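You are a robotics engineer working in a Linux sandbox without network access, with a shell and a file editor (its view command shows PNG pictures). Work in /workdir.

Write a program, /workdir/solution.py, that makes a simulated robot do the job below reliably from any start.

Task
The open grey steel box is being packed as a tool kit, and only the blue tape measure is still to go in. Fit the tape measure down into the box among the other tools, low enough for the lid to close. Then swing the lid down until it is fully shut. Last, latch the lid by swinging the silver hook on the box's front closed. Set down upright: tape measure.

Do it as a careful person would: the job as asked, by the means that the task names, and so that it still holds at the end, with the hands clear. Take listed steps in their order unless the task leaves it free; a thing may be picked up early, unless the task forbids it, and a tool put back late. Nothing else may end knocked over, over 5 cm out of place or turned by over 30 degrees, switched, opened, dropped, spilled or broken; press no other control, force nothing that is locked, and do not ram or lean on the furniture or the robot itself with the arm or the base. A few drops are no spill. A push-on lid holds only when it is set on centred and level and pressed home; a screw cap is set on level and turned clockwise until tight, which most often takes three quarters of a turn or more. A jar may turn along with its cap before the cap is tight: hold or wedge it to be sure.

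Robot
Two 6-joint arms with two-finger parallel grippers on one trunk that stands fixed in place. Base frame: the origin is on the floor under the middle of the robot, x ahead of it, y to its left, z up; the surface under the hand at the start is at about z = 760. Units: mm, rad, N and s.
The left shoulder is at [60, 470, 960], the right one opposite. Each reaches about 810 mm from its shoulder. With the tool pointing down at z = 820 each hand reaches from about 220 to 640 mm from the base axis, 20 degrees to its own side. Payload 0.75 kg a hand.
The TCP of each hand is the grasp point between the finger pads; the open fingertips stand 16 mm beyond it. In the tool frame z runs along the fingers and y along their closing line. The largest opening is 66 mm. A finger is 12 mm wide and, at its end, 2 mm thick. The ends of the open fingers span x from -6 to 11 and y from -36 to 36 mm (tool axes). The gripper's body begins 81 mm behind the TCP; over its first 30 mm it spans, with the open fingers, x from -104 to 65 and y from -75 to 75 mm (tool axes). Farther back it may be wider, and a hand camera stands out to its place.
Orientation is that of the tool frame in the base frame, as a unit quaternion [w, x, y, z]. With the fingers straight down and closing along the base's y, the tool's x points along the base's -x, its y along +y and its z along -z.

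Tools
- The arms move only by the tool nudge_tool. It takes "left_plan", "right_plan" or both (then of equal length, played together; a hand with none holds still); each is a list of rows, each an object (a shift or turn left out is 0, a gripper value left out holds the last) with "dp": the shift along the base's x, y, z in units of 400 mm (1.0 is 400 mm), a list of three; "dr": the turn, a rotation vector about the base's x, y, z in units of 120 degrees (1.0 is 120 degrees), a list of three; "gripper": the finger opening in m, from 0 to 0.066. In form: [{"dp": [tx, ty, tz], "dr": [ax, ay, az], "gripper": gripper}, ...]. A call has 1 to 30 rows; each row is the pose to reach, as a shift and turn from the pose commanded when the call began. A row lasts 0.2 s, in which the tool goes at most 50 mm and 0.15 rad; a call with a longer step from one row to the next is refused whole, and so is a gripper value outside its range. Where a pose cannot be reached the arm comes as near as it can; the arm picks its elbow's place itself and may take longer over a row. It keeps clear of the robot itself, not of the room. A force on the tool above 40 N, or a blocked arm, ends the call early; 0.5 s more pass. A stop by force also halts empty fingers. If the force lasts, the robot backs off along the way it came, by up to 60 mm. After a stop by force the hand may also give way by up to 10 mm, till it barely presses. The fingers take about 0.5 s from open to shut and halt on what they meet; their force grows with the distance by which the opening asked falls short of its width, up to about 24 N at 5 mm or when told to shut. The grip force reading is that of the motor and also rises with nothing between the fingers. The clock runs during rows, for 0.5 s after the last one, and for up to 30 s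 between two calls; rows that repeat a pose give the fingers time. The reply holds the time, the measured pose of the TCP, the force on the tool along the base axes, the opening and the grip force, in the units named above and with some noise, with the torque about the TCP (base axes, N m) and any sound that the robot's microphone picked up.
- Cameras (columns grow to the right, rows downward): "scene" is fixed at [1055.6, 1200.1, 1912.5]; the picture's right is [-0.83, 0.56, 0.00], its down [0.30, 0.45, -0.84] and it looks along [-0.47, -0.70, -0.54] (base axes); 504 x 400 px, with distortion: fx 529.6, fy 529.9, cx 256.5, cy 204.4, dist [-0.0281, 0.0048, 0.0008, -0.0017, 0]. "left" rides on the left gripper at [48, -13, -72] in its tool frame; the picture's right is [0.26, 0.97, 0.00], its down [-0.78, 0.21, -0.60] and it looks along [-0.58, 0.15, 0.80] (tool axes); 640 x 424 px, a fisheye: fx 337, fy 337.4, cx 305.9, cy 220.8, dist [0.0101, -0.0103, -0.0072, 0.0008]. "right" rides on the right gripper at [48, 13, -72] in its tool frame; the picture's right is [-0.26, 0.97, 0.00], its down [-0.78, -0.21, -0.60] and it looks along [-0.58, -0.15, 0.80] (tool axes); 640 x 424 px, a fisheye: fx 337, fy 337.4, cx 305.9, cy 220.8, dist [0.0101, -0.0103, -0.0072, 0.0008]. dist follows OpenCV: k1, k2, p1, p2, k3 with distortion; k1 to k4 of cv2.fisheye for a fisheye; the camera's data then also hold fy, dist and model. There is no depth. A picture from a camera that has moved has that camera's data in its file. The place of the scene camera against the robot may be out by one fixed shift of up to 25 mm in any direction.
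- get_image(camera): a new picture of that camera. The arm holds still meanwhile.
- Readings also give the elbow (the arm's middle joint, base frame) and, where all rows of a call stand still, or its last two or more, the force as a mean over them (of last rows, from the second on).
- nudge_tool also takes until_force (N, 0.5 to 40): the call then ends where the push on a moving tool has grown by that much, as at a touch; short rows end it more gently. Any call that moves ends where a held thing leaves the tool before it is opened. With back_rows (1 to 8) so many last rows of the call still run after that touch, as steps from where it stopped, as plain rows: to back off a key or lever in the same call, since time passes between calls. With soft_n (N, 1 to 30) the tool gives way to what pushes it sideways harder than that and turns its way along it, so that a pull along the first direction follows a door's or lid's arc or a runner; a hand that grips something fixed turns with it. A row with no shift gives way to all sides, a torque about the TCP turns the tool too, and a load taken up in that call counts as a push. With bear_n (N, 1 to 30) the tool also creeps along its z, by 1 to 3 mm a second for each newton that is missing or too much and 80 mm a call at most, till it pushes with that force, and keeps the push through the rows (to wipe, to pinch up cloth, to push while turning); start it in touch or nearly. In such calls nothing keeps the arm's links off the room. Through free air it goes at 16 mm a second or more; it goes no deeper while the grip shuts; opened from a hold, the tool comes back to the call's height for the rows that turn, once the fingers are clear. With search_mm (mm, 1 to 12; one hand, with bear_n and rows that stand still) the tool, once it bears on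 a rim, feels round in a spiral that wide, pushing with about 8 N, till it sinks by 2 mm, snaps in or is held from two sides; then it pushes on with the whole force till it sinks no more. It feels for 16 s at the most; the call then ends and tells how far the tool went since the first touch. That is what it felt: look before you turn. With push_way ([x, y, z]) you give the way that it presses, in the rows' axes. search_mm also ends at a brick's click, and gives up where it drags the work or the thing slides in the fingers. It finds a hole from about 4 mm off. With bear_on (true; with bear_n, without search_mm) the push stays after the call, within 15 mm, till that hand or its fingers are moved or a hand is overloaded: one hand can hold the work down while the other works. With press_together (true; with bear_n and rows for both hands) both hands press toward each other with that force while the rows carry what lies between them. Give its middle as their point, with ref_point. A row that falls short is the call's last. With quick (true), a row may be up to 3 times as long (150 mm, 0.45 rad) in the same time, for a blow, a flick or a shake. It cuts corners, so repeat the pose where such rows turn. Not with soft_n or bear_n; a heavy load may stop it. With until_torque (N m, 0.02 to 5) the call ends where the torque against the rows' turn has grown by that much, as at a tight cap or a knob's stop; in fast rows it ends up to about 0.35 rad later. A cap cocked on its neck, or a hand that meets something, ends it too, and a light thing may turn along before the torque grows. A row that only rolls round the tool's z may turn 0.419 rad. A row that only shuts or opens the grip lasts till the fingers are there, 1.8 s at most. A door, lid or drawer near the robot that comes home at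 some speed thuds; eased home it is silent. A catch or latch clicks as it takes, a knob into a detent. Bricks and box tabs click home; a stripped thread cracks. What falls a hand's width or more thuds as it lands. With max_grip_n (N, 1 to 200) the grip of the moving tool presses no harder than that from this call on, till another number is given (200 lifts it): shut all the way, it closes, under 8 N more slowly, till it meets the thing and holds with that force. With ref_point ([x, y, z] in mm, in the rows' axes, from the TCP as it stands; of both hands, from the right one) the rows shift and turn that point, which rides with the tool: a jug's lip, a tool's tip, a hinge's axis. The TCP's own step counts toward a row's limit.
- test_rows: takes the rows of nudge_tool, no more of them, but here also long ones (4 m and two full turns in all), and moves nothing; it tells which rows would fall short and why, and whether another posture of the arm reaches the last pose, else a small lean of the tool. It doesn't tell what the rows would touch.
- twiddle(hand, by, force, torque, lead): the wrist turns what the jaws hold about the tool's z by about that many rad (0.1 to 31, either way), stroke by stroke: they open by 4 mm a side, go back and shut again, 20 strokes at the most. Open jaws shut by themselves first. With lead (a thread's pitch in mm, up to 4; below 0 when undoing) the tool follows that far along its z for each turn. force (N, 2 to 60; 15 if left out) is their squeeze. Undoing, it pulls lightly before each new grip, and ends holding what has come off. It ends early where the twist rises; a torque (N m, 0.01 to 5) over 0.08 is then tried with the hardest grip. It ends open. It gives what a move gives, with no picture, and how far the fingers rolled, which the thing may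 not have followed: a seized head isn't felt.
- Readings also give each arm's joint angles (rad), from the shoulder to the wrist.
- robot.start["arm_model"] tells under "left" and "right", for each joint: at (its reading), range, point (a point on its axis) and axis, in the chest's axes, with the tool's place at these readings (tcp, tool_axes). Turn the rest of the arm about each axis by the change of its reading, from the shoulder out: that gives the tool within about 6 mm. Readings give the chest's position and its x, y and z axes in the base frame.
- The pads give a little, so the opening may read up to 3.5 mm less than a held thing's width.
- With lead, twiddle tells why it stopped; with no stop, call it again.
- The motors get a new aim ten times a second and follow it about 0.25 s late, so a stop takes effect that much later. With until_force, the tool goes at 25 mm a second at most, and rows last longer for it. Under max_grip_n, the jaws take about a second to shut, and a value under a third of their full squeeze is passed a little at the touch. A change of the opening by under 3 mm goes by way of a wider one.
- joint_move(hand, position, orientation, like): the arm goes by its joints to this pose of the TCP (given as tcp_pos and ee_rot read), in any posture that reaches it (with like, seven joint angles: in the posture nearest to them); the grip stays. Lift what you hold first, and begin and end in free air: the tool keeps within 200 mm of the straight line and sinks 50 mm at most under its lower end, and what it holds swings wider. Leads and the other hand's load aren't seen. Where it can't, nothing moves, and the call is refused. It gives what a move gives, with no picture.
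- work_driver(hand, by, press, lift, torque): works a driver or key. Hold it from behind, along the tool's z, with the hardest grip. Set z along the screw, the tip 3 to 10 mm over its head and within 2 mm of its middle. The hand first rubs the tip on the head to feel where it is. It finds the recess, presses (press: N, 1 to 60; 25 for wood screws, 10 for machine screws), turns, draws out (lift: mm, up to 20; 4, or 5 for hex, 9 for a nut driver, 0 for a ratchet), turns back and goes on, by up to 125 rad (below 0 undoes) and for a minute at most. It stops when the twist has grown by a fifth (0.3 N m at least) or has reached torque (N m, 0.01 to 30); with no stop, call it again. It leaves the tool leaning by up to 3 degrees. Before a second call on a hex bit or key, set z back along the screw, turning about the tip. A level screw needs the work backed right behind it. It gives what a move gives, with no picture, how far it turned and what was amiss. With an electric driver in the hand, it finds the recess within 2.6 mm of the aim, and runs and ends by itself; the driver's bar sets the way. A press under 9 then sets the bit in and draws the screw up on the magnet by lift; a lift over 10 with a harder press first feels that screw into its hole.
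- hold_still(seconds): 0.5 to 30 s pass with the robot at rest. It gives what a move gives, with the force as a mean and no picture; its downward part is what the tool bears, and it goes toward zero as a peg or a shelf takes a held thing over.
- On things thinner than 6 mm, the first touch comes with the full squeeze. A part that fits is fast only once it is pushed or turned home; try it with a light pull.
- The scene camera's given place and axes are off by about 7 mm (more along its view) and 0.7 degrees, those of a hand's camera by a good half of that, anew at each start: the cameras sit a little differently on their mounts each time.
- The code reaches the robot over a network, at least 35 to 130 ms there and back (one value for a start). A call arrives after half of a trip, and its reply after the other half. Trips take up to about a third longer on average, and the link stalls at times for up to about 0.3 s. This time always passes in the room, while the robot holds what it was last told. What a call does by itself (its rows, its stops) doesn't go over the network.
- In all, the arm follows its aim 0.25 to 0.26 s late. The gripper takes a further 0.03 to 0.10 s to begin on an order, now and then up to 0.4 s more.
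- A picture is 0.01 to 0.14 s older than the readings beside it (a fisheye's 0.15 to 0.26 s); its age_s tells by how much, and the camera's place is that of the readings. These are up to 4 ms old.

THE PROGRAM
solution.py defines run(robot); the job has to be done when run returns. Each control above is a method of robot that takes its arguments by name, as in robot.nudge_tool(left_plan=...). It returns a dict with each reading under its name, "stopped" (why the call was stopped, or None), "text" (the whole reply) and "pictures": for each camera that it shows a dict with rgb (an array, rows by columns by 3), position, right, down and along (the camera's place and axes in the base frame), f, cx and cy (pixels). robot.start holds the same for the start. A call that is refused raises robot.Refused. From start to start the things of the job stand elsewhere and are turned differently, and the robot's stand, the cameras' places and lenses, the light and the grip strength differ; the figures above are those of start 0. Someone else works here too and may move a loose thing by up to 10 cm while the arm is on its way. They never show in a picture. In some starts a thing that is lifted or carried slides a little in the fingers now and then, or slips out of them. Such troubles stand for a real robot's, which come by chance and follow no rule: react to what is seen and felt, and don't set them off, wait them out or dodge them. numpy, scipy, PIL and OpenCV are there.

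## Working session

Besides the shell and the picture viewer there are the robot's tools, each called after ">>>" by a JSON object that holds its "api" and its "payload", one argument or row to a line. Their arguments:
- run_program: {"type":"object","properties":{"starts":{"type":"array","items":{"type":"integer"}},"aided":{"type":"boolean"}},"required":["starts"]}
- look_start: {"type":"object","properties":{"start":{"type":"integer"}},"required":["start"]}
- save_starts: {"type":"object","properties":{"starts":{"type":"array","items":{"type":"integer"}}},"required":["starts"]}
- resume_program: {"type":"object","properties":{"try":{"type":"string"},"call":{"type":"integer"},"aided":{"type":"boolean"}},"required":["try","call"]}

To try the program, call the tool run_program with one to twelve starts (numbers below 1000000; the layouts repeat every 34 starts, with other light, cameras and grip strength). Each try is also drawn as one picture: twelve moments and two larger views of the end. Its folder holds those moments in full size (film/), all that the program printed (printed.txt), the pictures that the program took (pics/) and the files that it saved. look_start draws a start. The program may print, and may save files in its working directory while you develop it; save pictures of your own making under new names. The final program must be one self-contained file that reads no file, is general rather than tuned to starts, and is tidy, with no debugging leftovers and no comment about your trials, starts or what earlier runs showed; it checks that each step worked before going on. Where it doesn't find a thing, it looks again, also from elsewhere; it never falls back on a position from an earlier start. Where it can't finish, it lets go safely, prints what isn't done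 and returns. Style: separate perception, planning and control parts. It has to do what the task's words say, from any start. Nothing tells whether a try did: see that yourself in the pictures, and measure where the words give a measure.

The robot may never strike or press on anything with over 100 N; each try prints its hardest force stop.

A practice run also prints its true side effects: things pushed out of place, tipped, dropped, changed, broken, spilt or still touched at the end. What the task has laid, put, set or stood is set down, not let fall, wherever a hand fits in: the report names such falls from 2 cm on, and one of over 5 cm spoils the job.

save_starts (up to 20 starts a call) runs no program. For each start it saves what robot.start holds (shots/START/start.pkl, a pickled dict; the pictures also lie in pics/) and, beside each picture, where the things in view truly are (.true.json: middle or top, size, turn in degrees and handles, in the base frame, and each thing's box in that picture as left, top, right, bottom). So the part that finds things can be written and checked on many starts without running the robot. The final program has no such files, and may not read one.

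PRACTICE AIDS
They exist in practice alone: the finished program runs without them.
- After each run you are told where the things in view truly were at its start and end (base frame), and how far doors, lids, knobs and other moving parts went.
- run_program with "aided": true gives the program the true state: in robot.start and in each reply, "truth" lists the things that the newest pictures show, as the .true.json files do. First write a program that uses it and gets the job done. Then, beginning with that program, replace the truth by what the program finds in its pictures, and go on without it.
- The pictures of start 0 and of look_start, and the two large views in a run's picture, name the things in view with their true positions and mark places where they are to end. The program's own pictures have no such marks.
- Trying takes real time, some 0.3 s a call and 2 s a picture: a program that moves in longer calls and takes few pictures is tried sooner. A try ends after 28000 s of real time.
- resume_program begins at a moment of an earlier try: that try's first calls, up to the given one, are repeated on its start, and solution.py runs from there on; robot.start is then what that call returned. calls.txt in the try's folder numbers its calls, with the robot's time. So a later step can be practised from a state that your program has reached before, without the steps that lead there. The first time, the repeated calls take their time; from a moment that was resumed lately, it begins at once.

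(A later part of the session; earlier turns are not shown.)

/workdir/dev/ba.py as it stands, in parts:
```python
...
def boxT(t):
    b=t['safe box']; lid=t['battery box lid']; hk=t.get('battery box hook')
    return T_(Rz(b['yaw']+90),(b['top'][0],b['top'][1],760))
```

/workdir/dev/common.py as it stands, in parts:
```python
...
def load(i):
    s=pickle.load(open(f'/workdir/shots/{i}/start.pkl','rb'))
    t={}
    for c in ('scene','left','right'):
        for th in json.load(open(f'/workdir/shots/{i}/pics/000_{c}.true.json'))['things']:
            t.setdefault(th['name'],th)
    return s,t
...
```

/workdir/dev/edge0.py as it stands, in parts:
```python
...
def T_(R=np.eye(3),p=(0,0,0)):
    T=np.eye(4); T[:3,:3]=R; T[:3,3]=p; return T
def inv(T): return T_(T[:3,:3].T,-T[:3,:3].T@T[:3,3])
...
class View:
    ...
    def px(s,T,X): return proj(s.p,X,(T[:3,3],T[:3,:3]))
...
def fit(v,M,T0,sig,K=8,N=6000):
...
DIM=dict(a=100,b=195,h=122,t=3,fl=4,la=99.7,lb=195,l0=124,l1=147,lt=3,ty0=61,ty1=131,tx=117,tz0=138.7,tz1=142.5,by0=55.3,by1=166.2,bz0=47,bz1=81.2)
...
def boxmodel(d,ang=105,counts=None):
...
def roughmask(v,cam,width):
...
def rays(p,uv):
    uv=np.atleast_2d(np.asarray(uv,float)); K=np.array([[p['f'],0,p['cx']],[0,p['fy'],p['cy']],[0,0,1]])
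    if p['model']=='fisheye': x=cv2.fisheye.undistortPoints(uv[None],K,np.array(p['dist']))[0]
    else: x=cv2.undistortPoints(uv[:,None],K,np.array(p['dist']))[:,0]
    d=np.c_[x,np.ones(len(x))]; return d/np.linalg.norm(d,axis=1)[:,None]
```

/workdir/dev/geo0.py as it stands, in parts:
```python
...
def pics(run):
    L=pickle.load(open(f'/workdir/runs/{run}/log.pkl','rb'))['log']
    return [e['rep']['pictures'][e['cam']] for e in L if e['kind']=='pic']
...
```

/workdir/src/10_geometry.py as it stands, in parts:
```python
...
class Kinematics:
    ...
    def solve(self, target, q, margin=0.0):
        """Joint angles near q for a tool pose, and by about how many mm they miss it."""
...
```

>>> {"api": "run_program", "payload": {
  "starts": [1,2,3,4],
  "aided": true
}}

```text
start 1: the program ran to its end; ended at 34 s after 25 calls; force stops 0; side effects: none; picture: runs/007_start1/film.png
truly, at the start (base frame, mm): tape measure middle [386.0, 187.0, 793.0], turned 1.0 degrees; safe box top [351.0, -73.0, 764.0], turned -93.0 degrees; battery box lid middle [499.0, -80.0, 980.0], turned to 105.0 degrees (shut 0.0, open 105.0); battery box hook middle [241.0, -93.0, 857.0], turned to 70.0 degrees (shut 0.0, open 70.0); sanding block middle [350.0, 310.0, 775.0], turned -90.0 degrees; black propeller middle [611.0, -397.0, 874.0], turned -134.0 degrees; motor bell middle [627.0, -413.0, 874.0], turned to 0.0 degrees (shut 0.0, open 360.0)
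truly, at the end (base frame, mm): tape measure middle [386.0, 187.0, 793.0], turned 1.0 degrees; safe box top [351.0, -73.0, 764.0], turned -93.0 degrees; battery box lid middle [499.0, -80.0, 980.0], turned to 105.0 degrees (shut 0.0, open 105.0); battery box hook middle [241.0, -93.0, 857.0], turned to 70.0 degrees (shut 0.0, open 70.0); sanding block middle [350.0, 310.0, 775.0], turned -90.0 degrees; solder reel middle [555.0, 335.0, 779.0], turned -90.0 degrees; torch middle [356.0, 17.0, 786.0], turned -93.0 degrees; heat-proof soldering slab top [700.0, 338.0, 766.0], turned -90.0 degrees; black propeller middle [611.0, -397.0, 874.0], turned -134.0 degrees; hot air switch middle [738.0, 420.0, 817.0], slid to 0.0 (shut 0.0, open 10.0); hot air tool middle [708.0, 413.0, 789.0], turned -170.0 degrees; motor bell middle [627.0, -413.0, 874.0], turned to 0.0 degrees (shut 0.0, open 360.0); stubby screwdriver middle [397.0, -20.0, 780.0], turned -93.0 degrees; iron's cord middle [708.0, 253.0, 772.0]
truly, parts that move: battery box lid turns from 0 (shut) to 105 (open) degrees: 105 at the start, 105 to 105 on the way, 105 at the end; battery box hook turns from 0 (shut) to 70 (open) degrees: 70 at the start, 70 to 70 on the way, 70 at the end; motor bell turns from 0 (shut) to 360 (open) degrees: 0 at the start, 0 to 0 on the way, 0 at the end; hot air switch slides from 0 (shut) to 10 (open) mm: 0 at the start, 0 to 0 on the way, 0 at the end; heat dial turns from 0 (shut) to 160 (open) degrees: 0 at the start, 0 to 0 on the way, 0 at the end
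[ 0.09 -0.31  2.44  0.08  1.09  0.09] [0.28 0.72 0.5  0.35 0.28 0.24]
[0.09 0.23 1.85 0.07 1.13 0.1 ] [0.18 1.1  0.66 0.27 0.4  0.24]
[0.08 0.78 0.94 0.07 1.48 0.08] [0.1  1.44 0.8  0.37 0.51 0.04]
[0.02 1.07 0.34 0.36 2.08 0.42] [0.2  2.02 1.71 0.4  0.9  0.44]
[-0.32  0.34  2.29  1.34  1.82 -0.84] [0.23 0.94 0.48 0.31 0.35 0.38]

start 2: the program ran to its end; ended at 33 s after 25 calls; force stops 0; side effects: none; picture: runs/007_start2/film.png
truly, at the start (base frame, mm): tape measure middle [533.0, 333.0, 793.0], turned -141.0 degrees; safe box top [470.0, 0.0, 764.0], turned -90.0 degrees; battery box lid middle [618.0, 1.0, 980.0], turned to 105.0 degrees (shut 0.0, open 105.0); battery box hook middle [361.0, -26.0, 857.0], turned to 70.0 degrees (shut 0.0, open 70.0); sanding block middle [450.0, 410.0, 775.0], turned -90.0 degrees
truly, at the end (base frame, mm): tape measure middle [533.0, 333.0, 793.0], turned -141.0 degrees; safe box top [470.0, 0.0, 764.0], turned -90.0 degrees; battery box lid middle [618.0, 1.0, 980.0], turned to 105.0 degrees (shut 0.0, open 105.0); battery box hook middle [361.0, -26.0, 857.0], turned to 70.0 degrees (shut 0.0, open 70.0); sanding block middle [450.0, 410.0, 775.0], turned -90.0 degrees; solder reel middle [655.0, 435.0, 779.0], turned -90.0 degrees; torch middle [470.0, 90.0, 786.0], turned -90.0 degrees; stubby screwdriver middle [513.0, 55.0, 780.0], turned -90.0 degrees; steel battery box middle [470.0, 0.0, 821.0], turned -90.0 degrees
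truly, parts that move: battery box lid turns from 0 (shut) to 105 (open) degrees: 105 at the start, 105 to 105 on the way, 105 at the end; battery box hook turns from 0 (shut) to 70 (open) degrees: 70 at the start, 70 to 70 on the way, 70 at the end
[ 0.09 -0.31  2.44  0.08  1.1   0.08] [0.24 0.58 0.48 0.27 0.21 0.3 ]
[0.08 0.24 1.86 0.08 1.13 0.08] [0.19 1.11 0.77 0.25 0.36 0.15]
[0.08 0.77 0.96 0.08 1.48 0.08] [0.1  1.33 0.67 0.21 0.18 0.01]
[0.02 1.07 0.36 0.38 2.08 0.43] [0.19 1.9  2.08 0.31 0.99 0.4 ]
[-0.31  0.35  2.28  1.35  1.82 -0.82] [0.26 0.95 0.52 0.21 0.35 0.07]

start 3: the program ran to its end; ended at 35 s after 25 calls; force stops 0; side effects: none; picture: runs/007_start3/film.png
truly, at the start (base frame, mm): tape measure middle [267.0, 380.0, 793.0], turned -81.0 degrees; safe box top [370.0, 0.0, 764.0], turned -90.0 degrees; battery box lid middle [518.0, 1.0, 980.0], turned to 105.0 degrees (shut 0.0, open 105.0); battery box hook middle [261.0, -26.0, 857.0], turned to 70.0 degrees (shut 0.0, open 70.0); sanding block middle [350.0, 410.0, 775.0], turned -90.0 degrees
truly, at the end (base frame, mm): tape measure middle [267.0, 380.0, 793.0], turned -81.0 degrees; safe box top [370.0, 0.0, 764.0], turned -90.0 degrees; battery box lid middle [518.0, 1.0, 980.0], turned to 105.0 degrees (shut 0.0, open 105.0); battery box hook middle [261.0, -26.0, 857.0], turned to 70.0 degrees (shut 0.0, open 70.0); sanding block middle [350.0, 410.0, 775.0], turned -90.0 degrees; solder reel middle [555.0, 435.0, 779.0], turned -90.0 degrees; torch middle [370.0, 90.0, 786.0], turned -90.0 degrees; stubby screwdriver middle [413.0, 55.0, 780.0], turned -90.0 degrees; plug adapter middle [581.0, 147.0, 764.0], turned -75.0 degrees; steel battery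 box middle [370.0, 0.0, 821.0], turned -90.0 degrees; iron's cord middle [708.0, 353.0, 772.0]; heat-proof soldering slab top [700.0, 438.0, 766.0], turned -90.0 degrees
truly, parts that move: battery box lid turns from 0 (shut) to 105 (open) degrees: 105 at the start, 105 to 105 on the way, 105 at the end; battery box hook turns from 0 (shut) to 70 (open) degrees: 70 at the start, 70 to 70 on the way, 70 at the end; heat dial turns from 0 (shut) to 160 (open) degrees: 0 at the start, 0 to 0 on the way, 0 at the end
[ 0.09 -0.3   2.44  0.08  1.09  0.09] [0.23 0.77 0.48 0.27 0.32 0.05]
[0.09 0.24 1.86 0.07 1.12 0.09] [0.21 1.14 0.67 0.29 0.54 0.17]
[0.08 0.77 0.96 0.08 1.47 0.08] [0.16 1.63 1.11 0.23 0.72 0.13]
[0.02 1.06 0.4  0.37 2.05 0.42] [0.14 1.94 3.09 0.51 1.65 0.65]
[-0.32  0.34  2.29  1.35  1.82 -0.83] [0.32 0.92 0.54 0.15 0.41 0.14]

start 4: the program ran to its end; ended at 35 s after 25 calls; force stops 0; side effects: none; picture: runs/007_start4/film.png
truly, at the start (base frame, mm): tape measure middle [503.0, 245.0, 793.0], turned -177.0 degrees; safe box top [420.0, -50.0, 764.0], turned -90.0 degrees; battery box lid middle [568.0, -49.0, 980.0], turned to 105.0 degrees (shut 0.0, open 105.0); battery box hook middle [311.0, -76.0, 857.0], turned to 70.0 degrees (shut 0.0, open 70.0); sanding block middle [400.0, 360.0, 775.0], turned -90.0 degrees
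truly, at the end (base frame, mm): tape measure middle [503.0, 245.0, 793.0], turned -177.0 degrees; safe box top [420.0, -50.0, 764.0], turned -90.0 degrees; battery box lid middle [568.0, -49.0, 980.0], turned to 105.0 degrees (shut 0.0, open 105.0); battery box hook middle [311.0, -76.0, 857.0], turned to 70.0 degrees (shut 0.0, open 70.0); sanding block middle [400.0, 360.0, 775.0], turned -90.0 degrees; solder reel middle [605.0, 385.0, 779.0], turned -90.0 degrees; torch middle [420.0, 40.0, 786.0], turned -90.0 degrees; stubby screwdriver middle [463.0, 5.0, 780.0], turned -90.0 degrees
truly, parts that move: battery box lid turns from 0 (shut) to 105 (open) degrees: 105 at the start, 105 to 105 on the way, 105 at the end; battery box hook turns from 0 (shut) to 70 (open) degrees: 70 at the start, 70 to 70 on the way, 70 at the end; heat dial turns from 0 (shut) to 160 (open) degrees: 0 at the start, 0 to 0 on the way, 0 at the end
[ 0.09 -0.3   2.44  0.08  1.09  0.09] [0.17 0.68 0.48 0.38 0.28 0.01]
[0.08 0.23 1.86 0.08 1.13 0.08] [0.16 0.95 0.49 0.33 0.28 0.08]
[0.09 0.78 0.96 0.07 1.47 0.09] [0.09 1.45 0.92 0.31 0.63 0.08]
[0.02 1.08 0.32 0.37 2.08 0.43] [0.15 1.7  1.12 0.29 0.95 0.37]
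[-0.32  0.33  2.3   1.37  1.82 -0.82] [0.28 0.88 0.54 0.21 0.32 0.39]
```

```bash
cd /workdir/dev; cat > t9.py <<'E'
from ba import *
np.set_printoptions(suppress=True,precision=1,linewidth=200)
M=boxmodel(DIM); s2=np.r_[[12.]*3,[np.radians(.7)]*3]
def tri(obs):
    A=np.zeros((3,3)); b=np.zeros(3)
    for v,T,u in obs:
        d=T[:3,:3]@rays(v.p,u)[0]; P=np.eye(3)-np.outer(d,d); A+=P; b+=P@T[:3,3]
    X=np.linalg.solve(A,b); return X,[np.linalg.norm(v.px(T,X)-u).round(1) for v,T,u in obs]
S={}
for i in(0,2,3,7,12):
    s,t=load(i); v=View(s['pictures']['scene']); T,sc,n=fit(v,M,inv(boxT(t))@v.T,s2,K=4,N=2000); S[i]=(v,boxT(t)@T)
print('platform front-left top',tri([(*S[2],(786-504,67)),(*S[3],(1431-1008,169)),(*S[7],(1232-1008,511-400)),(*S[12],(1781-1512,894-800))]))
A=pics('004_start0'); B=pics('005_start0'); Tb=T_(p=(420,0,760)); sig=np.r_[[8.]*3,[np.radians(3)]*3]; V=[]
for p,c,w in[(A[8],'right',66),(A[2],'left',66),(B[10],'left',0),(A[6],'right',66)]:
    v=View(p); roughmask(v,c,w); V.append((v,fit(v,M,inv(Tb)@v.T,sig)[0]))
def hk(X): return Rx(-70)@(X-[0,0,95])
for n,o in dict(tabA=[(0,(274,171)),(1,(90,16)),(2,(114,27))],tabB=[(0,(321,155)),(1,(117,19.5)),(2,(140,27.5))],tabRootB=[(0,(326,181)),(1,(111,40)),(2,(138,46.5))],beak=[(0,(281,229)),(1,(71,32.5)),(2,(102,52))],piv=[(0,(381,175)),(2,(165,49))]).items():
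    X,e=tri([(*V[k],u) for k,u in o]); print(n,X,hk(X),e)
v,T=V[0]
def onx(u,x):
    d=T[:3,:3]@rays(v.p,u)[0]; return hk(T[:3,3]+d*(x-T[0,3])/d[0])
for u in[(269,203),(283,199),(281,229),(294,223),(328,182),(360,166),(380,160),(402,178),(378,189),(361,177),(290,202)]: print(u,onx(u,-107))
for u in[(272,168),(318,150),(274,172),(321,155)]: print(u,onx(u,-125))
E
python3 t9.py
```

```text
platform front-left top (array([177.9, 597.6, 839.5]), [np.float64(0.8), np.float64(1.3), np.float64(1.5), np.float64(0.6)])
tabA [-123.2  -42.9   99.2] [-123.2  -10.8   41.8] [np.float64(2.2), np.float64(0.8), np.float64(0.5)]
tabB [-123.1  -23.1   93.4] [-123.1   -9.4   21.1] [np.float64(2.2), np.float64(0.8), np.float64(0.7)]
tabRootB [-108.1  -23.8   91.5] [-108.1  -11.5   21.1] [np.float64(1.8), np.float64(1.2), np.float64(1.3)]
beak [-107.2  -42.9  117.4] [-107.2    6.4   48. ] [np.float64(2.8), np.float64(0.7), np.float64(0.9)]
piv [-107.7    0.1   93.3] [-107.7   -1.5   -0.7] [np.float64(0.5), np.float64(0.3)]
(269, 203) [-107.   -14.1   48.9]
(283, 199) [-107.   -12.9   42.5]
(281, 229) [-107.     6.6   49. ]
(294, 223) [-107.     6.2   43.3]
(328, 182) [-107.   -12.4   20.9]
(360, 166) [-107.   -15.3    3. ]
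(380, 160) [-107.   -14.1   -7.2]
(402, 178) [-107.     5.4   -7.1]
(378, 189) [-107.     6.2    5.4]
(361, 177) [-107.    -6.5    7. ]
(290, 202) [-107.    -8.6   40.5]
(272, 168) [-125.    -9.8   43.1]
(318, 150) [-125.   -10.4   22.5]
(274, 172) [-125.    -6.    43.3]
(321, 155) [-125.    -5.4   23.1]
```

```bash
cd /workdir; ls; ls dev src runs; cat src/10_geometry.py; cat dev/common.py
```

```text
dev
pics
runs
shots
solution.py
src
start0
viz
dev:
ba.py
common.py
edge0.py
fd.pkl
fit1.pkl
geo0.py
kin.py
lib0.py
show.py
t1.py
t2.py
t3.py
t4.py
t5.py
t6.py
t7.py
t8.py
t9.py
x1.py
x2.py
x3.py
x4.py

runs:
002_start1
004_start0
005_start0
006_start0
007_start1
007_start2
007_start3
007_start4

src:
10_geometry.py
import cv2
import numpy as np
from scipy.spatial.transform import Rotation

# ----------------------------------------------------------------------------
# Geometry: poses are 4 x 4 matrices, lengths are in mm
# ----------------------------------------------------------------------------

X, Y, Z = np.eye(3)


def unit(v):
    v = np.asarray(v, float)
    return v / np.linalg.norm(v)


def turn(axis, degrees):
    return Rotation.from_rotvec(unit(axis) * np.radians(degrees)).as_matrix()


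def pose(rotation=np.eye(3), position=(0, 0, 0)):
    T = np.eye(4)
    T[:3, :3] = rotation
    T[:3, 3] = position
    return T


def hinged(axis, pivot, degrees):
    """The motion that turns about an axis through a pivot."""
    R = turn(axis, degrees)
    return pose(R, pivot - R @ pivot)


def axes(z, x_hint):
    """The rotation with this z axis whose x axis lies nearest to the hint."""
    z = unit(z)
    x = unit(x_hint - z * np.dot(x_hint, z))
    return np.column_stack([x, np.cross(z, x), z])


def inverse(T):
    return pose(T[:3, :3].T, -T[:3, :3].T @ T[:3, 3])


def place(T, points):
    return np.asarray(points, float) @ T[:3, :3].T + T[:3, 3]


def offset(T, delta):
    """T shifted by delta[:3] and turned about its origin by delta[3:], in its parent's axes."""
    return pose(Rotation.from_rotvec(delta[3:]).as_matrix() @ T[:3, :3], T[:3, 3] + delta[:3])


def difference(A, B):
    """The delta for which offset(B, delta) is A."""
    return np.r_[A[:3, 3] - B[:3, 3], Rotation.from_matrix(A[:3, :3] @ B[:3, :3].T).as_rotvec()]


def shifted(T, shift):
    return pose(T[:3, :3], T[:3, 3] + shift)


def heading(T):
    """The direction of a pose's x axis in the level plane, in degrees."""
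    return float(np.degrees(np.arctan2(T[1, 0], T[0, 0])))


def spread(mm, degrees):
    return np.r_[np.broadcast_to(mm, 3), np.radians(np.broadcast_to(degrees, 3))].astype(float)


class Kinematics:
    """One arm's chain of six joints, from the robot's own arm model."""

    def __init__(self, model, chest):
        self.used = [k for k, (low, high) in enumerate(model["range"]) if high > low]
        self.zero = np.array(model["at"])[self.used]
        self.limits = np.array(model["range"])[self.used]
        self.points = place(chest, np.array(model["point"])[self.used])
        self.axes = np.array([chest[:3, :3] @ unit(model["axis"][k]) for k in self.used])
        self.tool = chest @ pose(axes(model["tool_axes"][2], model["tool_axes"][0]), model["tcp"])

    def forward(self, q):
        """The tool's pose, and the place and direction of each joint's axis."""
        T, points, directions = np.eye(4), [], []
        turns = Rotation.from_rotvec(self.axes * (q - self.zero)[:, None]).as_matrix()
        for point, axis, R in zip(self.points, self.axes, turns):
            points.append(place(T, point))
            directions.append(T[:3, :3] @ axis)
            T = T @ pose(R, point - R @ point)
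        return T @ self.tool, np.array(points), np.array(directions)

    def solve(self, target, q, margin=0.0):
        """Joint angles near q for a tool pose, and by about how many mm they miss it."""
        weight = np.r_[1, 1, 1, 200, 200, 200]
        for _ in range(40):
            T, points, directions = self.forward(q)
            error = difference(target, T) * weight
            if np.linalg.norm(error) < 0.02:
                break
            J = np.c_[np.cross(directions, T[:3, 3] - points), directions].T * weight[:, None]
            step = np.linalg.solve(J.T @ J + 20 * np.eye(6), J.T @ error)
            step *= min(1, 0.4 / np.abs(step).max())
            q = np.clip(q + step, self.limits[:, 0] + margin, self.limits[:, 1] - margin)
        return q, float(np.linalg.norm(error))
import json,pickle,numpy as np,cv2
def load(i):
    s=pickle.load(open(f'/workdir/shots/{i}/start.pkl','rb'))
    t={}
    for c in ('scene','left','right'):
        for th in json.load(open(f'/workdir/shots/{i}/pics/000_{c}.true.json'))['things']:
            t.setdefault(th['name'],th)
    return s,t
def montage(ims,cols):
    h=max(i.shape[0] for i in ims); w=max(i.shape[1] for i in ims)
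    rows=(len(ims)+cols-1)//cols
    M=np.zeros((rows*h,cols*w,3),np.uint8)
    for k,im in enumerate(ims):
        r,c=divmod(k,cols); M[r*h:r*h+im.shape[0],c*w:c*w+im.shape[1]]=im
    return M
def save(name,rgb): cv2.imwrite('/workdir/viz/'+name,cv2.cvtColor(np.ascontiguousarray(rgb),cv2.COLOR_RGB2BGR))
def label(im,t):
    im=np.ascontiguousarray(im).copy(); cv2.putText(im,str(t),(4,16),0,0.55,(255,255,0),2); return im
```

```bash
cd /workdir; cat dev/edge0.py; cat dev/t4.py; cat dev/show.py; cat solution.py
```

```text
import sys; sys.path.insert(0,'/workdir/dev')
from geo0 import *
def T_(R=np.eye(3),p=(0,0,0)):
    T=np.eye(4); T[:3,:3]=R; T[:3,3]=p; return T
def inv(T): return T_(T[:3,:3].T,-T[:3,:3].T@T[:3,3])
def app(T,X): return np.asarray(X,float)@T[:3,:3].T+T[:3,3]
def nudge(T,d): return T_(rv(d[3:])@T[:3,:3],T[:3,3]+d[:3])
def diff(A,B): return np.r_[A[:3,3]-B[:3,3],Rot.from_matrix(A[:3,:3]@B[:3,:3].T).as_rotvec()]
class View:
    def __init__(s,p):
        s.p=p; s.rgb=p['rgb']; c,R=campose(p); s.T=T_(R,c); s.h,s.w=s.rgb.shape[:2]
        im=cv2.GaussianBlur(np.log(s.rgb.astype(np.float32)+25),(0,0),0.8)
        s.gx=cv2.Sobel(im,cv2.CV_32F,1,0,scale=1/8); s.gy=cv2.Sobel(im,cv2.CV_32F,0,1,scale=1/8)
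        s.free=np.ones((s.h,s.w),bool); s._maps={}
    def px(s,T,X): return proj(s.p,X,(T[:3,3],T[:3,:3]))
    def inside(s,uv,m=3):
        ok=(uv[:,0]>m)&(uv[:,0]<s.w-1-m)&(uv[:,1]>m)&(uv[:,1]<s.h-1-m)
        i=np.int32(uv[ok]+.5); ok[ok]=s.free[i[:,1],i[:,0]]; return ok
    def strength(s,gx,gy,nx,ny):
        g=np.sqrt(((gx*nx+gy*ny)**2).mean(-1)); t=np.sqrt(((gy*nx-gx*ny)**2).mean(-1))
        return np.maximum(g-1.0*t,0)
    def maps(s,blur):
        if blur not in s._maps:
            out=[]
            for a in np.arange(12)*np.pi/12:
                e=s.strength(s.gx,s.gy,np.float32(np.cos(a)),np.float32(np.sin(a)))
                k=np.zeros((7,7),np.float32); cv2.line(k,(int(round(3+3*np.sin(a))),int(round(3-3*np.cos(a)))),(int(round(3-3*np.sin(a))),int(round(3+3*np.cos(a)))),1); 
                e=cv2.filter2D(e*e/(e*e+0.02**2),-1,k/k.sum())
                e=cv2.dilate(e,cv2.getStructuringElement(cv2.MORPH_ELLIPSE,(2*blur+1,2*blur+1)))
                e=cv2.GaussianBlur(e,(0,0),blur*0.6)
                e=e-cv2.blur(e,(41,41))*0.7
                out.append(np.pad(e*s.free,1))
            s._maps[blur]=np.array(out,np.float32)
        return s._maps[blur]
    def search(s,uv,n,R,pol=None):
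        o=np.arange(-R-1,R+1.01,0.5,dtype=np.float32); t=np.c_[-n[:,1],n[:,0]]
        gx=gy=0
        for k in (-1.5,0,1.5):
            q=(uv[:,None]+o[None,:,None]*n[:,None]+k*t[:,None]).astype(np.float32)
            gx=gx+cv2.remap(s.gx,q,None,cv2.INTER_LINEAR)/3; gy=gy+cv2.remap(s.gy,q,None,cv2.INTER_LINEAR)/3
        e=s.strength(gx,gy,n[:,0,None,None],n[:,1,None,None])
        if pol is not None: e=e*((gx*n[:,0,None,None]+gy*n[:,1,None,None]).sum(-1)*pol[:,None]>=0)
        m=e[:,1:-1]; pk=(m>=e[:,:-2])&(m>e[:,2:]); sat=m*m/(m*m+0.012**2)
        sc=pk*sat*np.exp(-0.5*(o[1:-1]/(0.6*R))**2); j=sc.argmax(1); r=np.arange(len(uv))
        a,b,c=e[r,j],e[r,j+1],e[r,j+2]
        off=o[j+1]+0.25*np.clip((a-c)/np.minimum(a-2*b+c,-1e-9),-1,1)
        return off,(sat*pk)[r,j]
def hidden(eye,X,blocks):
    h=np.zeros(len(X),bool)
    for T,lo,hi in blocks:
        I=inv(T); o=app(I,X); d=app(I,eye)-o; L=np.linalg.norm(d,axis=1); d=d/L[:,None]; d[np.abs(d)<1e-9]=1e-9
        t1=(np.array(lo)+.15-o)/d; t2=(np.array(hi)-.15-o)/d
        a=np.minimum(t1,t2).max(1); b=np.maximum(t1,t2).min(1)
        h|=(b>a)&(b>0.3)&(a<L)
    return h
class Model:
    def __init__(s,segs,blocks,step=8,counts=None):
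        segs=[list(g)+[(0,0,0)]*(4-len(g)) for g in segs]; A=np.array(segs,float)
        s.segs=A[:,:2]; s.blocks=blocks; X=[];D=[];I=[]
        s.counts=counts or [max(2,int(np.linalg.norm(b-a)/step)) for a,b in s.segs]
        for k,((a,b),n) in enumerate(zip(s.segs,s.counts)):
            X.append(a+np.outer((np.arange(n)+.5)/n,b-a)); D.append(np.tile(unit(b-a),(n,1))); I+=[k]*n
        s.X=np.vstack(X); s.D=np.vstack(D); s.I=np.array(I); s.bright=A[s.I,2]; s.face=A[s.I,3]
    def seen(s,v,T,clip=True):
        uv=v.px(T,s.X); t=v.px(T,s.X+s.D)-uv; L=np.linalg.norm(t,axis=1); n=np.c_[-t[:,1],t[:,0]]/L[:,None]
        Y=app(inv(T),s.X); ok=~hidden(T[:3,3],s.X,s.blocks)&(Y[:,2]>0.3*np.linalg.norm(Y,axis=1))
        ok&=((T[:3,3]-s.X)*s.face).sum(1)>=0
        if clip: ok&=v.inside(uv)
        s.pol=np.sign(((v.px(T,s.X+s.bright)-uv)*n).sum(1))[ok]
        return np.flatnonzero(ok),uv[ok],n[ok]
def jac(v,T,X):
    uv=v.px(T,X); e=np.array([.1]*3+[1e-3]*3)
    return np.stack([(v.px(nudge(T,np.eye(6)[k]*e[k]),X)-uv)/e[k] for k in range(6)],-1)
def refine(v,M,T,T0,sig,ranges=(6,4,3,2,2,1.5)):
    for R in ranges:
        i,uv,n=M.seen(v,T)
        if len(i)<10: return T,0,0
        off,w=v.search(uv,n,R,M.pol); J=np.einsum('na,nak->nk',n,jac(v,T,M.X[i])); d=np.zeros(6)
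        for _ in range(4):
            W=w/(1+((off-J@d)/(0.35*R))**2)*0.1
            H=J.T@(J*W[:,None])+np.diag(1/sig**2); d=np.linalg.solve(H,J.T@(W*off)-diff(T,T0)/sig**2)
        T=nudge(T,d)
    g=w*np.exp(-0.5*((off-J@d)/0.9)**2)
    return T,g.sum(),len(i)
def fit(v,M,T0,sig,K=8,N=6000):
    rng=np.random.default_rng(0); i,uv,n=M.seen(v,T0,False)
    k=(uv[:,0]>-30)&(uv[:,0]<v.w+30)&(uv[:,1]>-30)&(uv[:,1]<v.h+30); i,uv,n=i[k],uv[k],n[k]
    J=jac(v,T0,M.X[i]).astype(np.float32); b=np.int32(np.round(np.arctan2(n[:,1],n[:,0])/np.pi*12))%12
    def score(D,blur):
        q=uv[None]+(D.astype(np.float32)@J.reshape(-1,6).T).reshape(len(D),-1,2)
        x=np.clip(q[...,0]+1.5,0,v.w+1).astype(np.int32); y=np.clip(q[...,1]+1.5,0,v.h+1).astype(np.int32)
        return v.maps(blur)[b[None],y,x].sum(1)-0.5*((D/sig)**2).sum(1)
    D=rng.normal(size=(N,6))*sig*1.1; sc=score(D,4); top=D[np.argsort(-sc)[:40]]
    for blur,sp in ((4,.35),(4,.2),(2,.12),(2,.06)):
        C=top[:,None]+rng.normal(size=(len(top),60,6))*sig*sp; C[:,0]=top
        sc=score(C.reshape(-1,6),blur).reshape(len(top),-1); top=C[np.arange(len(top)),sc.argmax(1)]; sc=sc.max(1)
    res=[refine(v,M,nudge(T0,d),T0,sig) for d in top[np.argsort(-sc)[:K]]]
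    return max(res,key=lambda r:r[1]-0.5*((diff(r[0],T0)/sig)**2).sum())
DIM=dict(a=100,b=195,h=122,t=3,fl=4,la=99.7,lb=195,l0=124,l1=147,lt=3,ty0=61,ty1=131,tx=117,tz0=138.7,tz1=142.5,by0=55.3,by1=166.2,bz0=47,bz1=81.2)
def rect(a,b,z): 
    C=[(-a,-b,z),(-a,b,z),(a,b,z),(a,-b,z)]; return [(C[i],C[(i+1)%4]) for i in range(4)]
def posts(a,b,z0,z1): return [((x,y,z0),(x,y,z1)) for x in(-a,a) for y in(-b,b)]
def tray(T,a,b,t,z0,z1):
    return [(T,(-a,-b,z0),(-a+t,b,z1)),(T,(a-t,-b,z0),(a,b,z1)),(T,(-a,-b,z0),(a,-b+t,z1)),(T,(-a,b-t,z0),(a,b,z1))]
def rim(a,b,t,z):
    S=[]
    for (p,q),(p2,q2),o in zip(rect(a,b,z),rect(a-t,b-t,z),np.array([(-1,0,0),(0,1,0),(1,0,0),(0,-1,0)])):
        S+=[(p,q,-o,o),(p2,q2,o,o),(p,q,0*o,-o)]
    return S
def moved(T,S): return [[app(T,g[0]),app(T,g[1])]+[T[:3,:3]@np.array(x,float) for x in g[2:]] for g in S]
def boxmodel(d,ang=105,counts=None):
    a,b,h,t=d['a'],d['b'],d['h'],d['t']; I=np.eye(4)
    S=rect(a,b,0)+rim(a,b,t,h)+posts(a,b,0,h)+posts(a-t,b-t,d['fl'],h)+rect(a-t,b-t,d['fl'])
    C=[(-a,d['by0'],d['bz0']),(-a,d['by1'],d['bz0']),(-a,d['by1'],d['bz1']),(-a,d['by0'],d['bz1'])]; S+=[(C[i],C[(i+1)%4]) for i in range(4)]
    B=tray(I,a,b,t,0,h)+[(I,(-a,-b,-5),(a,b,d['fl']))]
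    piv=np.array([102,0,124.]); L=T_(Ry(ang),piv-Ry(ang)@piv); a,b,t=d['la'],d['lb'],d['lt']
    SL=rim(a,b,t,d['l0'])+rect(a,b,d['l1'])+posts(a,b,d['l0'],d['l1'])
    for z in (d['tz0'],d['tz1']):
        C=[(-a,d['ty0'],z),(-d['tx'],d['ty0'],z),(-d['tx'],d['ty1'],z),(-a,d['ty1'],z)]; SL+=[(C[i],C[i+1]) for i in range(3)]
    B+=tray(L,a,b,t,d['l0'],d['l1'])+[(L,(-a,-b,d['l1']-t),(a,b,d['l1'])),(L,(-d['tx'],d['ty0'],d['tz0']),(-a,d['ty1'],d['tz1']))]
    return Model(S+moved(L,SL),B,counts=counts)
def draw(v,M,T,im=None,s=1):
    im=v.rgb.copy() if im is None else im
    if s!=1: im=cv2.warpAffine(im,np.array([[s,0,0],[0,s,0.]]),(int(v.w*s),int(v.h*s)),flags=cv2.INTER_CUBIC)
    i,uv,n=M.seen(v,T); 
    if len(i)==0: return im
    off,w=v.search(uv,n,2,M.pol)
    for p,o,ww in zip(uv,off,w): cv2.circle(im,tuple(np.int32(p*s*16)),16,(0,255,0) if ww>.5 and abs(o)<1.2 else (255,0,0),-1,cv2.LINE_AA,4)
    return im
def roughmask(v,cam,width):
    # hull of each finger in the tool frame
    sy=-13 if cam=='left' else 13; sg=1 if cam=='left' else -1
    R=np.column_stack([[.2575*sg,.9663,0],[-.7776,.2072*sg,-.5936],[-.5736,.1529*sg,.8047]]); T=T_(R,(48,sy,-72)); m=np.zeros((v.h,v.w),np.uint8)
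    for s in(-1,1):
        P=np.array([(-8,0,18),(10,0,18),(-8,4,18),(10,4,18),(-18,0,-55),(-18,26,-50),(30,0,-45),(30,26,-45),(-18,0,-85),(-18,26,-85),(22,0,-85),(22,26,-85)],float)
        P[:,1]=s*(P[:,1]+width/2); Q=np.vstack([np.linspace(p,q,5) for p in P for q in P])
        cv2.fillConvexPoly(m,cv2.convexHull(np.int32(v.px(T,Q))),1)
    v.free=cv2.dilate(m,np.ones((15,15),np.uint8))==0
def mount(cam):
    sg=1 if cam=='left' else -1
    R=np.array([[.256*sg,-.7757,-.5768],[.9667,.2055*sg,.1527*sg],[0,-.5967,.8025]]); U,_,V=np.linalg.svd(R)
    return T_(U@V,(48.25,-12.85*sg,-72.4))
def rays(p,uv):
    uv=np.atleast_2d(np.asarray(uv,float)); K=np.array([[p['f'],0,p['cx']],[0,p['fy'],p['cy']],[0,0,1]])
    if p['model']=='fisheye': x=cv2.fisheye.undistortPoints(uv[None],K,np.array(p['dist']))[0]
    else: x=cv2.undistortPoints(uv[:,None],K,np.array(p['dist']))[:,0]
    d=np.c_[x,np.ones(len(x))]; return d/np.linalg.norm(d,axis=1)[:,None]
from ba import *
B=pics('005_start0'); T=nudge(mount('left'),np.r_[.7,-3.2,-4.8,0,0,0])
def onface(u,s):
    d=T[:3,:3]@rays(B[2],u)[0]; o=T[:3,3]
    k=(33.3+1.6-s*o[1]-.1*o[2])/(s*d[1]+.1*d[2]); X=o+k*d; return (X[0],abs(X[1])-33,X[2])
V=dict(A=(7.7,.2,16),B=(-2.,.2,16.9),O=(7.8,3.2,16),VO=(18.9,26,-38),K=(-11.1,2.6,-9.1),L=(-18.6,4.7,-30.2),AP=(1.6,2.1,-.7),H2=(10.4,6.4,-45.2),H3=(-10.6,5.3,-35.1))
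FD={k+c:float(x) for k,v in V.items() for c,x in zip('xyz',v)}
def fmodel(d,w,counts=None):
    S=[]
    for s in(-1,1):
        P={k:np.array([d[k+'x'],s*(d[k+'y']+w/2),d[k+'z']]) for k in V}
        P['O'][2]=P['A'][2]
        S+=[(P['A'],P['B']),(P['O'],P['VO']),(P['B'],P['K']),(P['K'],P['L']),(P['AP'],P['H2']),(P['AP'],P['H3'])]
    return Model(S,[],step=1.5,counts=counts)
if __name__=='__main__':
    print(V)
    sig=np.r_[[3.]*3,[np.radians(.25)]*3]; items=[]; M=fmodel(FD,66)
    for i in range(34):
        s,t=load(i)
        for h in('left','right'):
            v=View(s['pictures'][h]); T,sc,n=fit(v,M,mount(h),sig,K=4,N=2000); v._maps={}; items.append([v,T,mount(h),sig,66.])
    free=['Bx','Bz','Ox','Oy','VOx','VOy','Kx','Ky','Lx','Ly','APx','APy','APz','H2x','H2y','H3x','H3y']
    d=bundle(items,fmodel,FD,free,ranges=(6,5,4,3,3,2,2,1.5,1.5))
    M=fmodel(d,66)
    for it in items: it[1],sc,n=fit(it[0],M,it[2],sig,K=4,N=2000); it[0]._maps={}
    d=bundle(items,fmodel,d,free,ranges=(3,2,2,1.5,1.5,1.5))
    M=fmodel(d,66)
    E=np.array([diff(it[1],it[2]) for it in items]); E[:,3:]*=57.3; np.set_printoptions(suppress=True,precision=2)
    print(E[::2].mean(0),E[1::2].mean(0),E.std(0),np.abs(E).max(0)); print(E[:4])
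    print(np.sort([refine(it[0],M,it[1],it[2],sig,(1.5,))[1]/len(M.X) for it in items])[::6])
    pickle.dump(d,open('fd.pkl','wb'))
    for p,w in[(B[2],66),(B[12],31.8),(B[10],0),(B[0],66),(B[4],66)]:
        T,sc,n=fit(View(p),fmodel(d,w),mount('left'),sig); e=diff(T,mount('left')); print(w,e[:3],e[3:]*57.3,sc/n)
    save('a.png',montage([draw(items[k][0],M,items[k][1]) for k in (0,1,52)],3))
import sys; sys.path.insert(0,'/workdir/dev')
from common import *
L=pickle.load(open(sys.argv[1]+'/log.pkl','rb'))['log']
P=[(k,e) for k,e in enumerate(L) if e['kind']=='pic']
sel=eval(sys.argv[2]) if len(sys.argv)>2 else range(len(P))
sc=float(sys.argv[3]) if len(sys.argv)>3 else 1
cols=int(sys.argv[4]) if len(sys.argv)>4 else 3
ims=[label(cv2.resize(P[j][1]['rep']['pictures'][P[j][1]['cam']]['rgb'],None,fx=sc,fy=sc,interpolation=cv2.INTER_AREA if sc<1 else cv2.INTER_CUBIC),f"{j} {P[j][1].get('tag','')}") for j in sel]
save('a.png',montage(ims,cols))
import cv2
import numpy as np
from scipy.spatial.transform import Rotation

# ----------------------------------------------------------------------------
# Geometry: poses are 4 x 4 matrices, lengths are in mm
# ----------------------------------------------------------------------------

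X, Y, Z = np.eye(3)


def unit(v):
    v = np.asarray(v, float)
    return v / np.linalg.norm(v)


def turn(axis, degrees):
    return Rotation.from_rotvec(unit(axis) * np.radians(degrees)).as_matrix()


def pose(rotation=np.eye(3), position=(0, 0, 0)):
    T = np.eye(4)
    T[:3, :3] = rotation
    T[:3, 3] = position
    return T


def hinged(axis, pivot, degrees):
    """The motion that turns about an axis through a pivot."""
    R = turn(axis, degrees)
    return pose(R, pivot - R @ pivot)


def axes(z, x_hint):
    """The rotation with this z axis whose x axis lies nearest to the hint."""
    z = unit(z)
    x = unit(x_hint - z * np.dot(x_hint, z))
    return np.column_stack([x, np.cross(z, x), z])


def inverse(T):
    return pose(T[:3, :3].T, -T[:3, :3].T @ T[:3, 3])


def place(T, points):
    return np.asarray(points, float) @ T[:3, :3].T + T[:3, 3]


def offset(T, delta):
    """T shifted by delta[:3] and turned about its origin by delta[3:], in its parent's axes."""
    return pose(Rotation.from_rotvec(delta[3:]).as_matrix() @ T[:3, :3], T[:3, 3] + delta[:3])


def difference(A, B):
    """The delta for which offset(B, delta) is A."""
    return np.r_[A[:3, 3] - B[:3, 3], Rotation.from_matrix(A[:3, :3] @ B[:3, :3].T).as_rotvec()]


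def shifted(T, shift):
    return pose(T[:3, :3], T[:3, 3] + shift)


def heading(T):
    """The direction of a pose's x axis in the level plane, in degrees."""
    return float(np.degrees(np.arctan2(T[1, 0], T[0, 0])))


def spread(mm, degrees):
    return np.r_[np.broadcast_to(mm, 3), np.radians(np.broadcast_to(degrees, 3))].astype(float)


class Kinematics:
    """One arm's chain of six joints, from the robot's own arm model."""

    def __init__(self, model, chest):
        self.used = [k for k, (low, high) in enumerate(model["range"]) if high > low]
        self.zero = np.array(model["at"])[self.used]
        self.limits = np.array(model["range"])[self.used]
        self.points = place(chest, np.array(model["point"])[self.used])
        self.axes = np.array([chest[:3, :3] @ unit(model["axis"][k]) for k in self.used])
        self.tool = chest @ pose(axes(model["tool_axes"][2], model["tool_axes"][0]), model["tcp"])

    def forward(self, q):
        """The tool's pose, and the place and direction of each joint's axis."""
        T, points, directions = np.eye(4), [], []
        turns = Rotation.from_rotvec(self.axes * (q - self.zero)[:, None]).as_matrix()
        for point, axis, R in zip(self.points, self.axes, turns):
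            points.append(place(T, point))
            directions.append(T[:3, :3] @ axis)
            T = T @ pose(R, point - R @ point)
        return T @ self.tool, np.array(points), np.array(directions)

    def solve(self, target, q, margin=0.0):
        """Joint angles near q for a tool pose, and by about how many mm they miss it."""
        weight = np.r_[1, 1, 1, 200, 200, 200]
        for _ in range(40):
            T, points, directions = self.forward(q)
            error = difference(target, T) * weight
            if np.linalg.norm(error) < 0.02:
                break
            J = np.c_[np.cross(directions, T[:3, 3] - points), directions].T * weight[:, None]
            step = np.linalg.solve(J.T @ J + 20 * np.eye(6), J.T @ error)
            step *= min(1, 0.4 / np.abs(step).max())
            q = np.clip(q + step, self.limits[:, 0] + margin, self.limits[:, 1] - margin)
        return q, float(np.linalg.norm(error))
import pickle
def run(robot):
    s=robot.start; K=Kinematics(s['arm_model']['left'],pose(position=s['chest position'])); st={'r':s}; out=[]
    def read():
        r=st['r']; q=r['left_ee_rot']; T=pose(Rotation.from_quat([*q[1:],q[0]]).as_matrix(),r['left_tcp_pos'])
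        return T,K.solve(T,np.array(r['left_joint angles'])[K.used])[0]
    def rows(ds): st['r']=robot.nudge_tool(left_plan=[{'dp':list(d[:3]/400),'dr':list(d[3:]/np.radians(120))} for d in ds])
    DOWN=np.diag([-1.,1,-1])
    for T in [pose(DOWN,(260,470,900)),pose(DOWN,(430,470,900)),pose(DOWN,(600,470,900)),pose(turn(Y,100)@axes(-Y,-X),(570,380,1040)),pose(turn(Y,10)@axes(-Y,-X),(330,380,950))]:
        d=difference(T,read()[0]); n=int(max(np.linalg.norm(d[:3])/40,np.linalg.norm(d[3:])/.13))+1
        rows([d*k/n for k in range(1,n+1)])
        for sg in(1,-1,1,-1):
            T0,q0=read(); dq=sg*np.radians(5)*np.array([1,1,-1,1,1,1]); d=difference(K.forward(q0+dq)[0],K.forward(q0)[0]); rows([d/3,d*2/3,d])
            q1=read()[1]; out.append((q0,dq,q1-q0))
        print(q0.round(2),np.degrees(np.mean([(o[1]-o[2])*np.sign(o[1])/2 for o in out[-3:]],0)).round(2))
    pickle.dump(out,open('fr.pkl','wb'))
```

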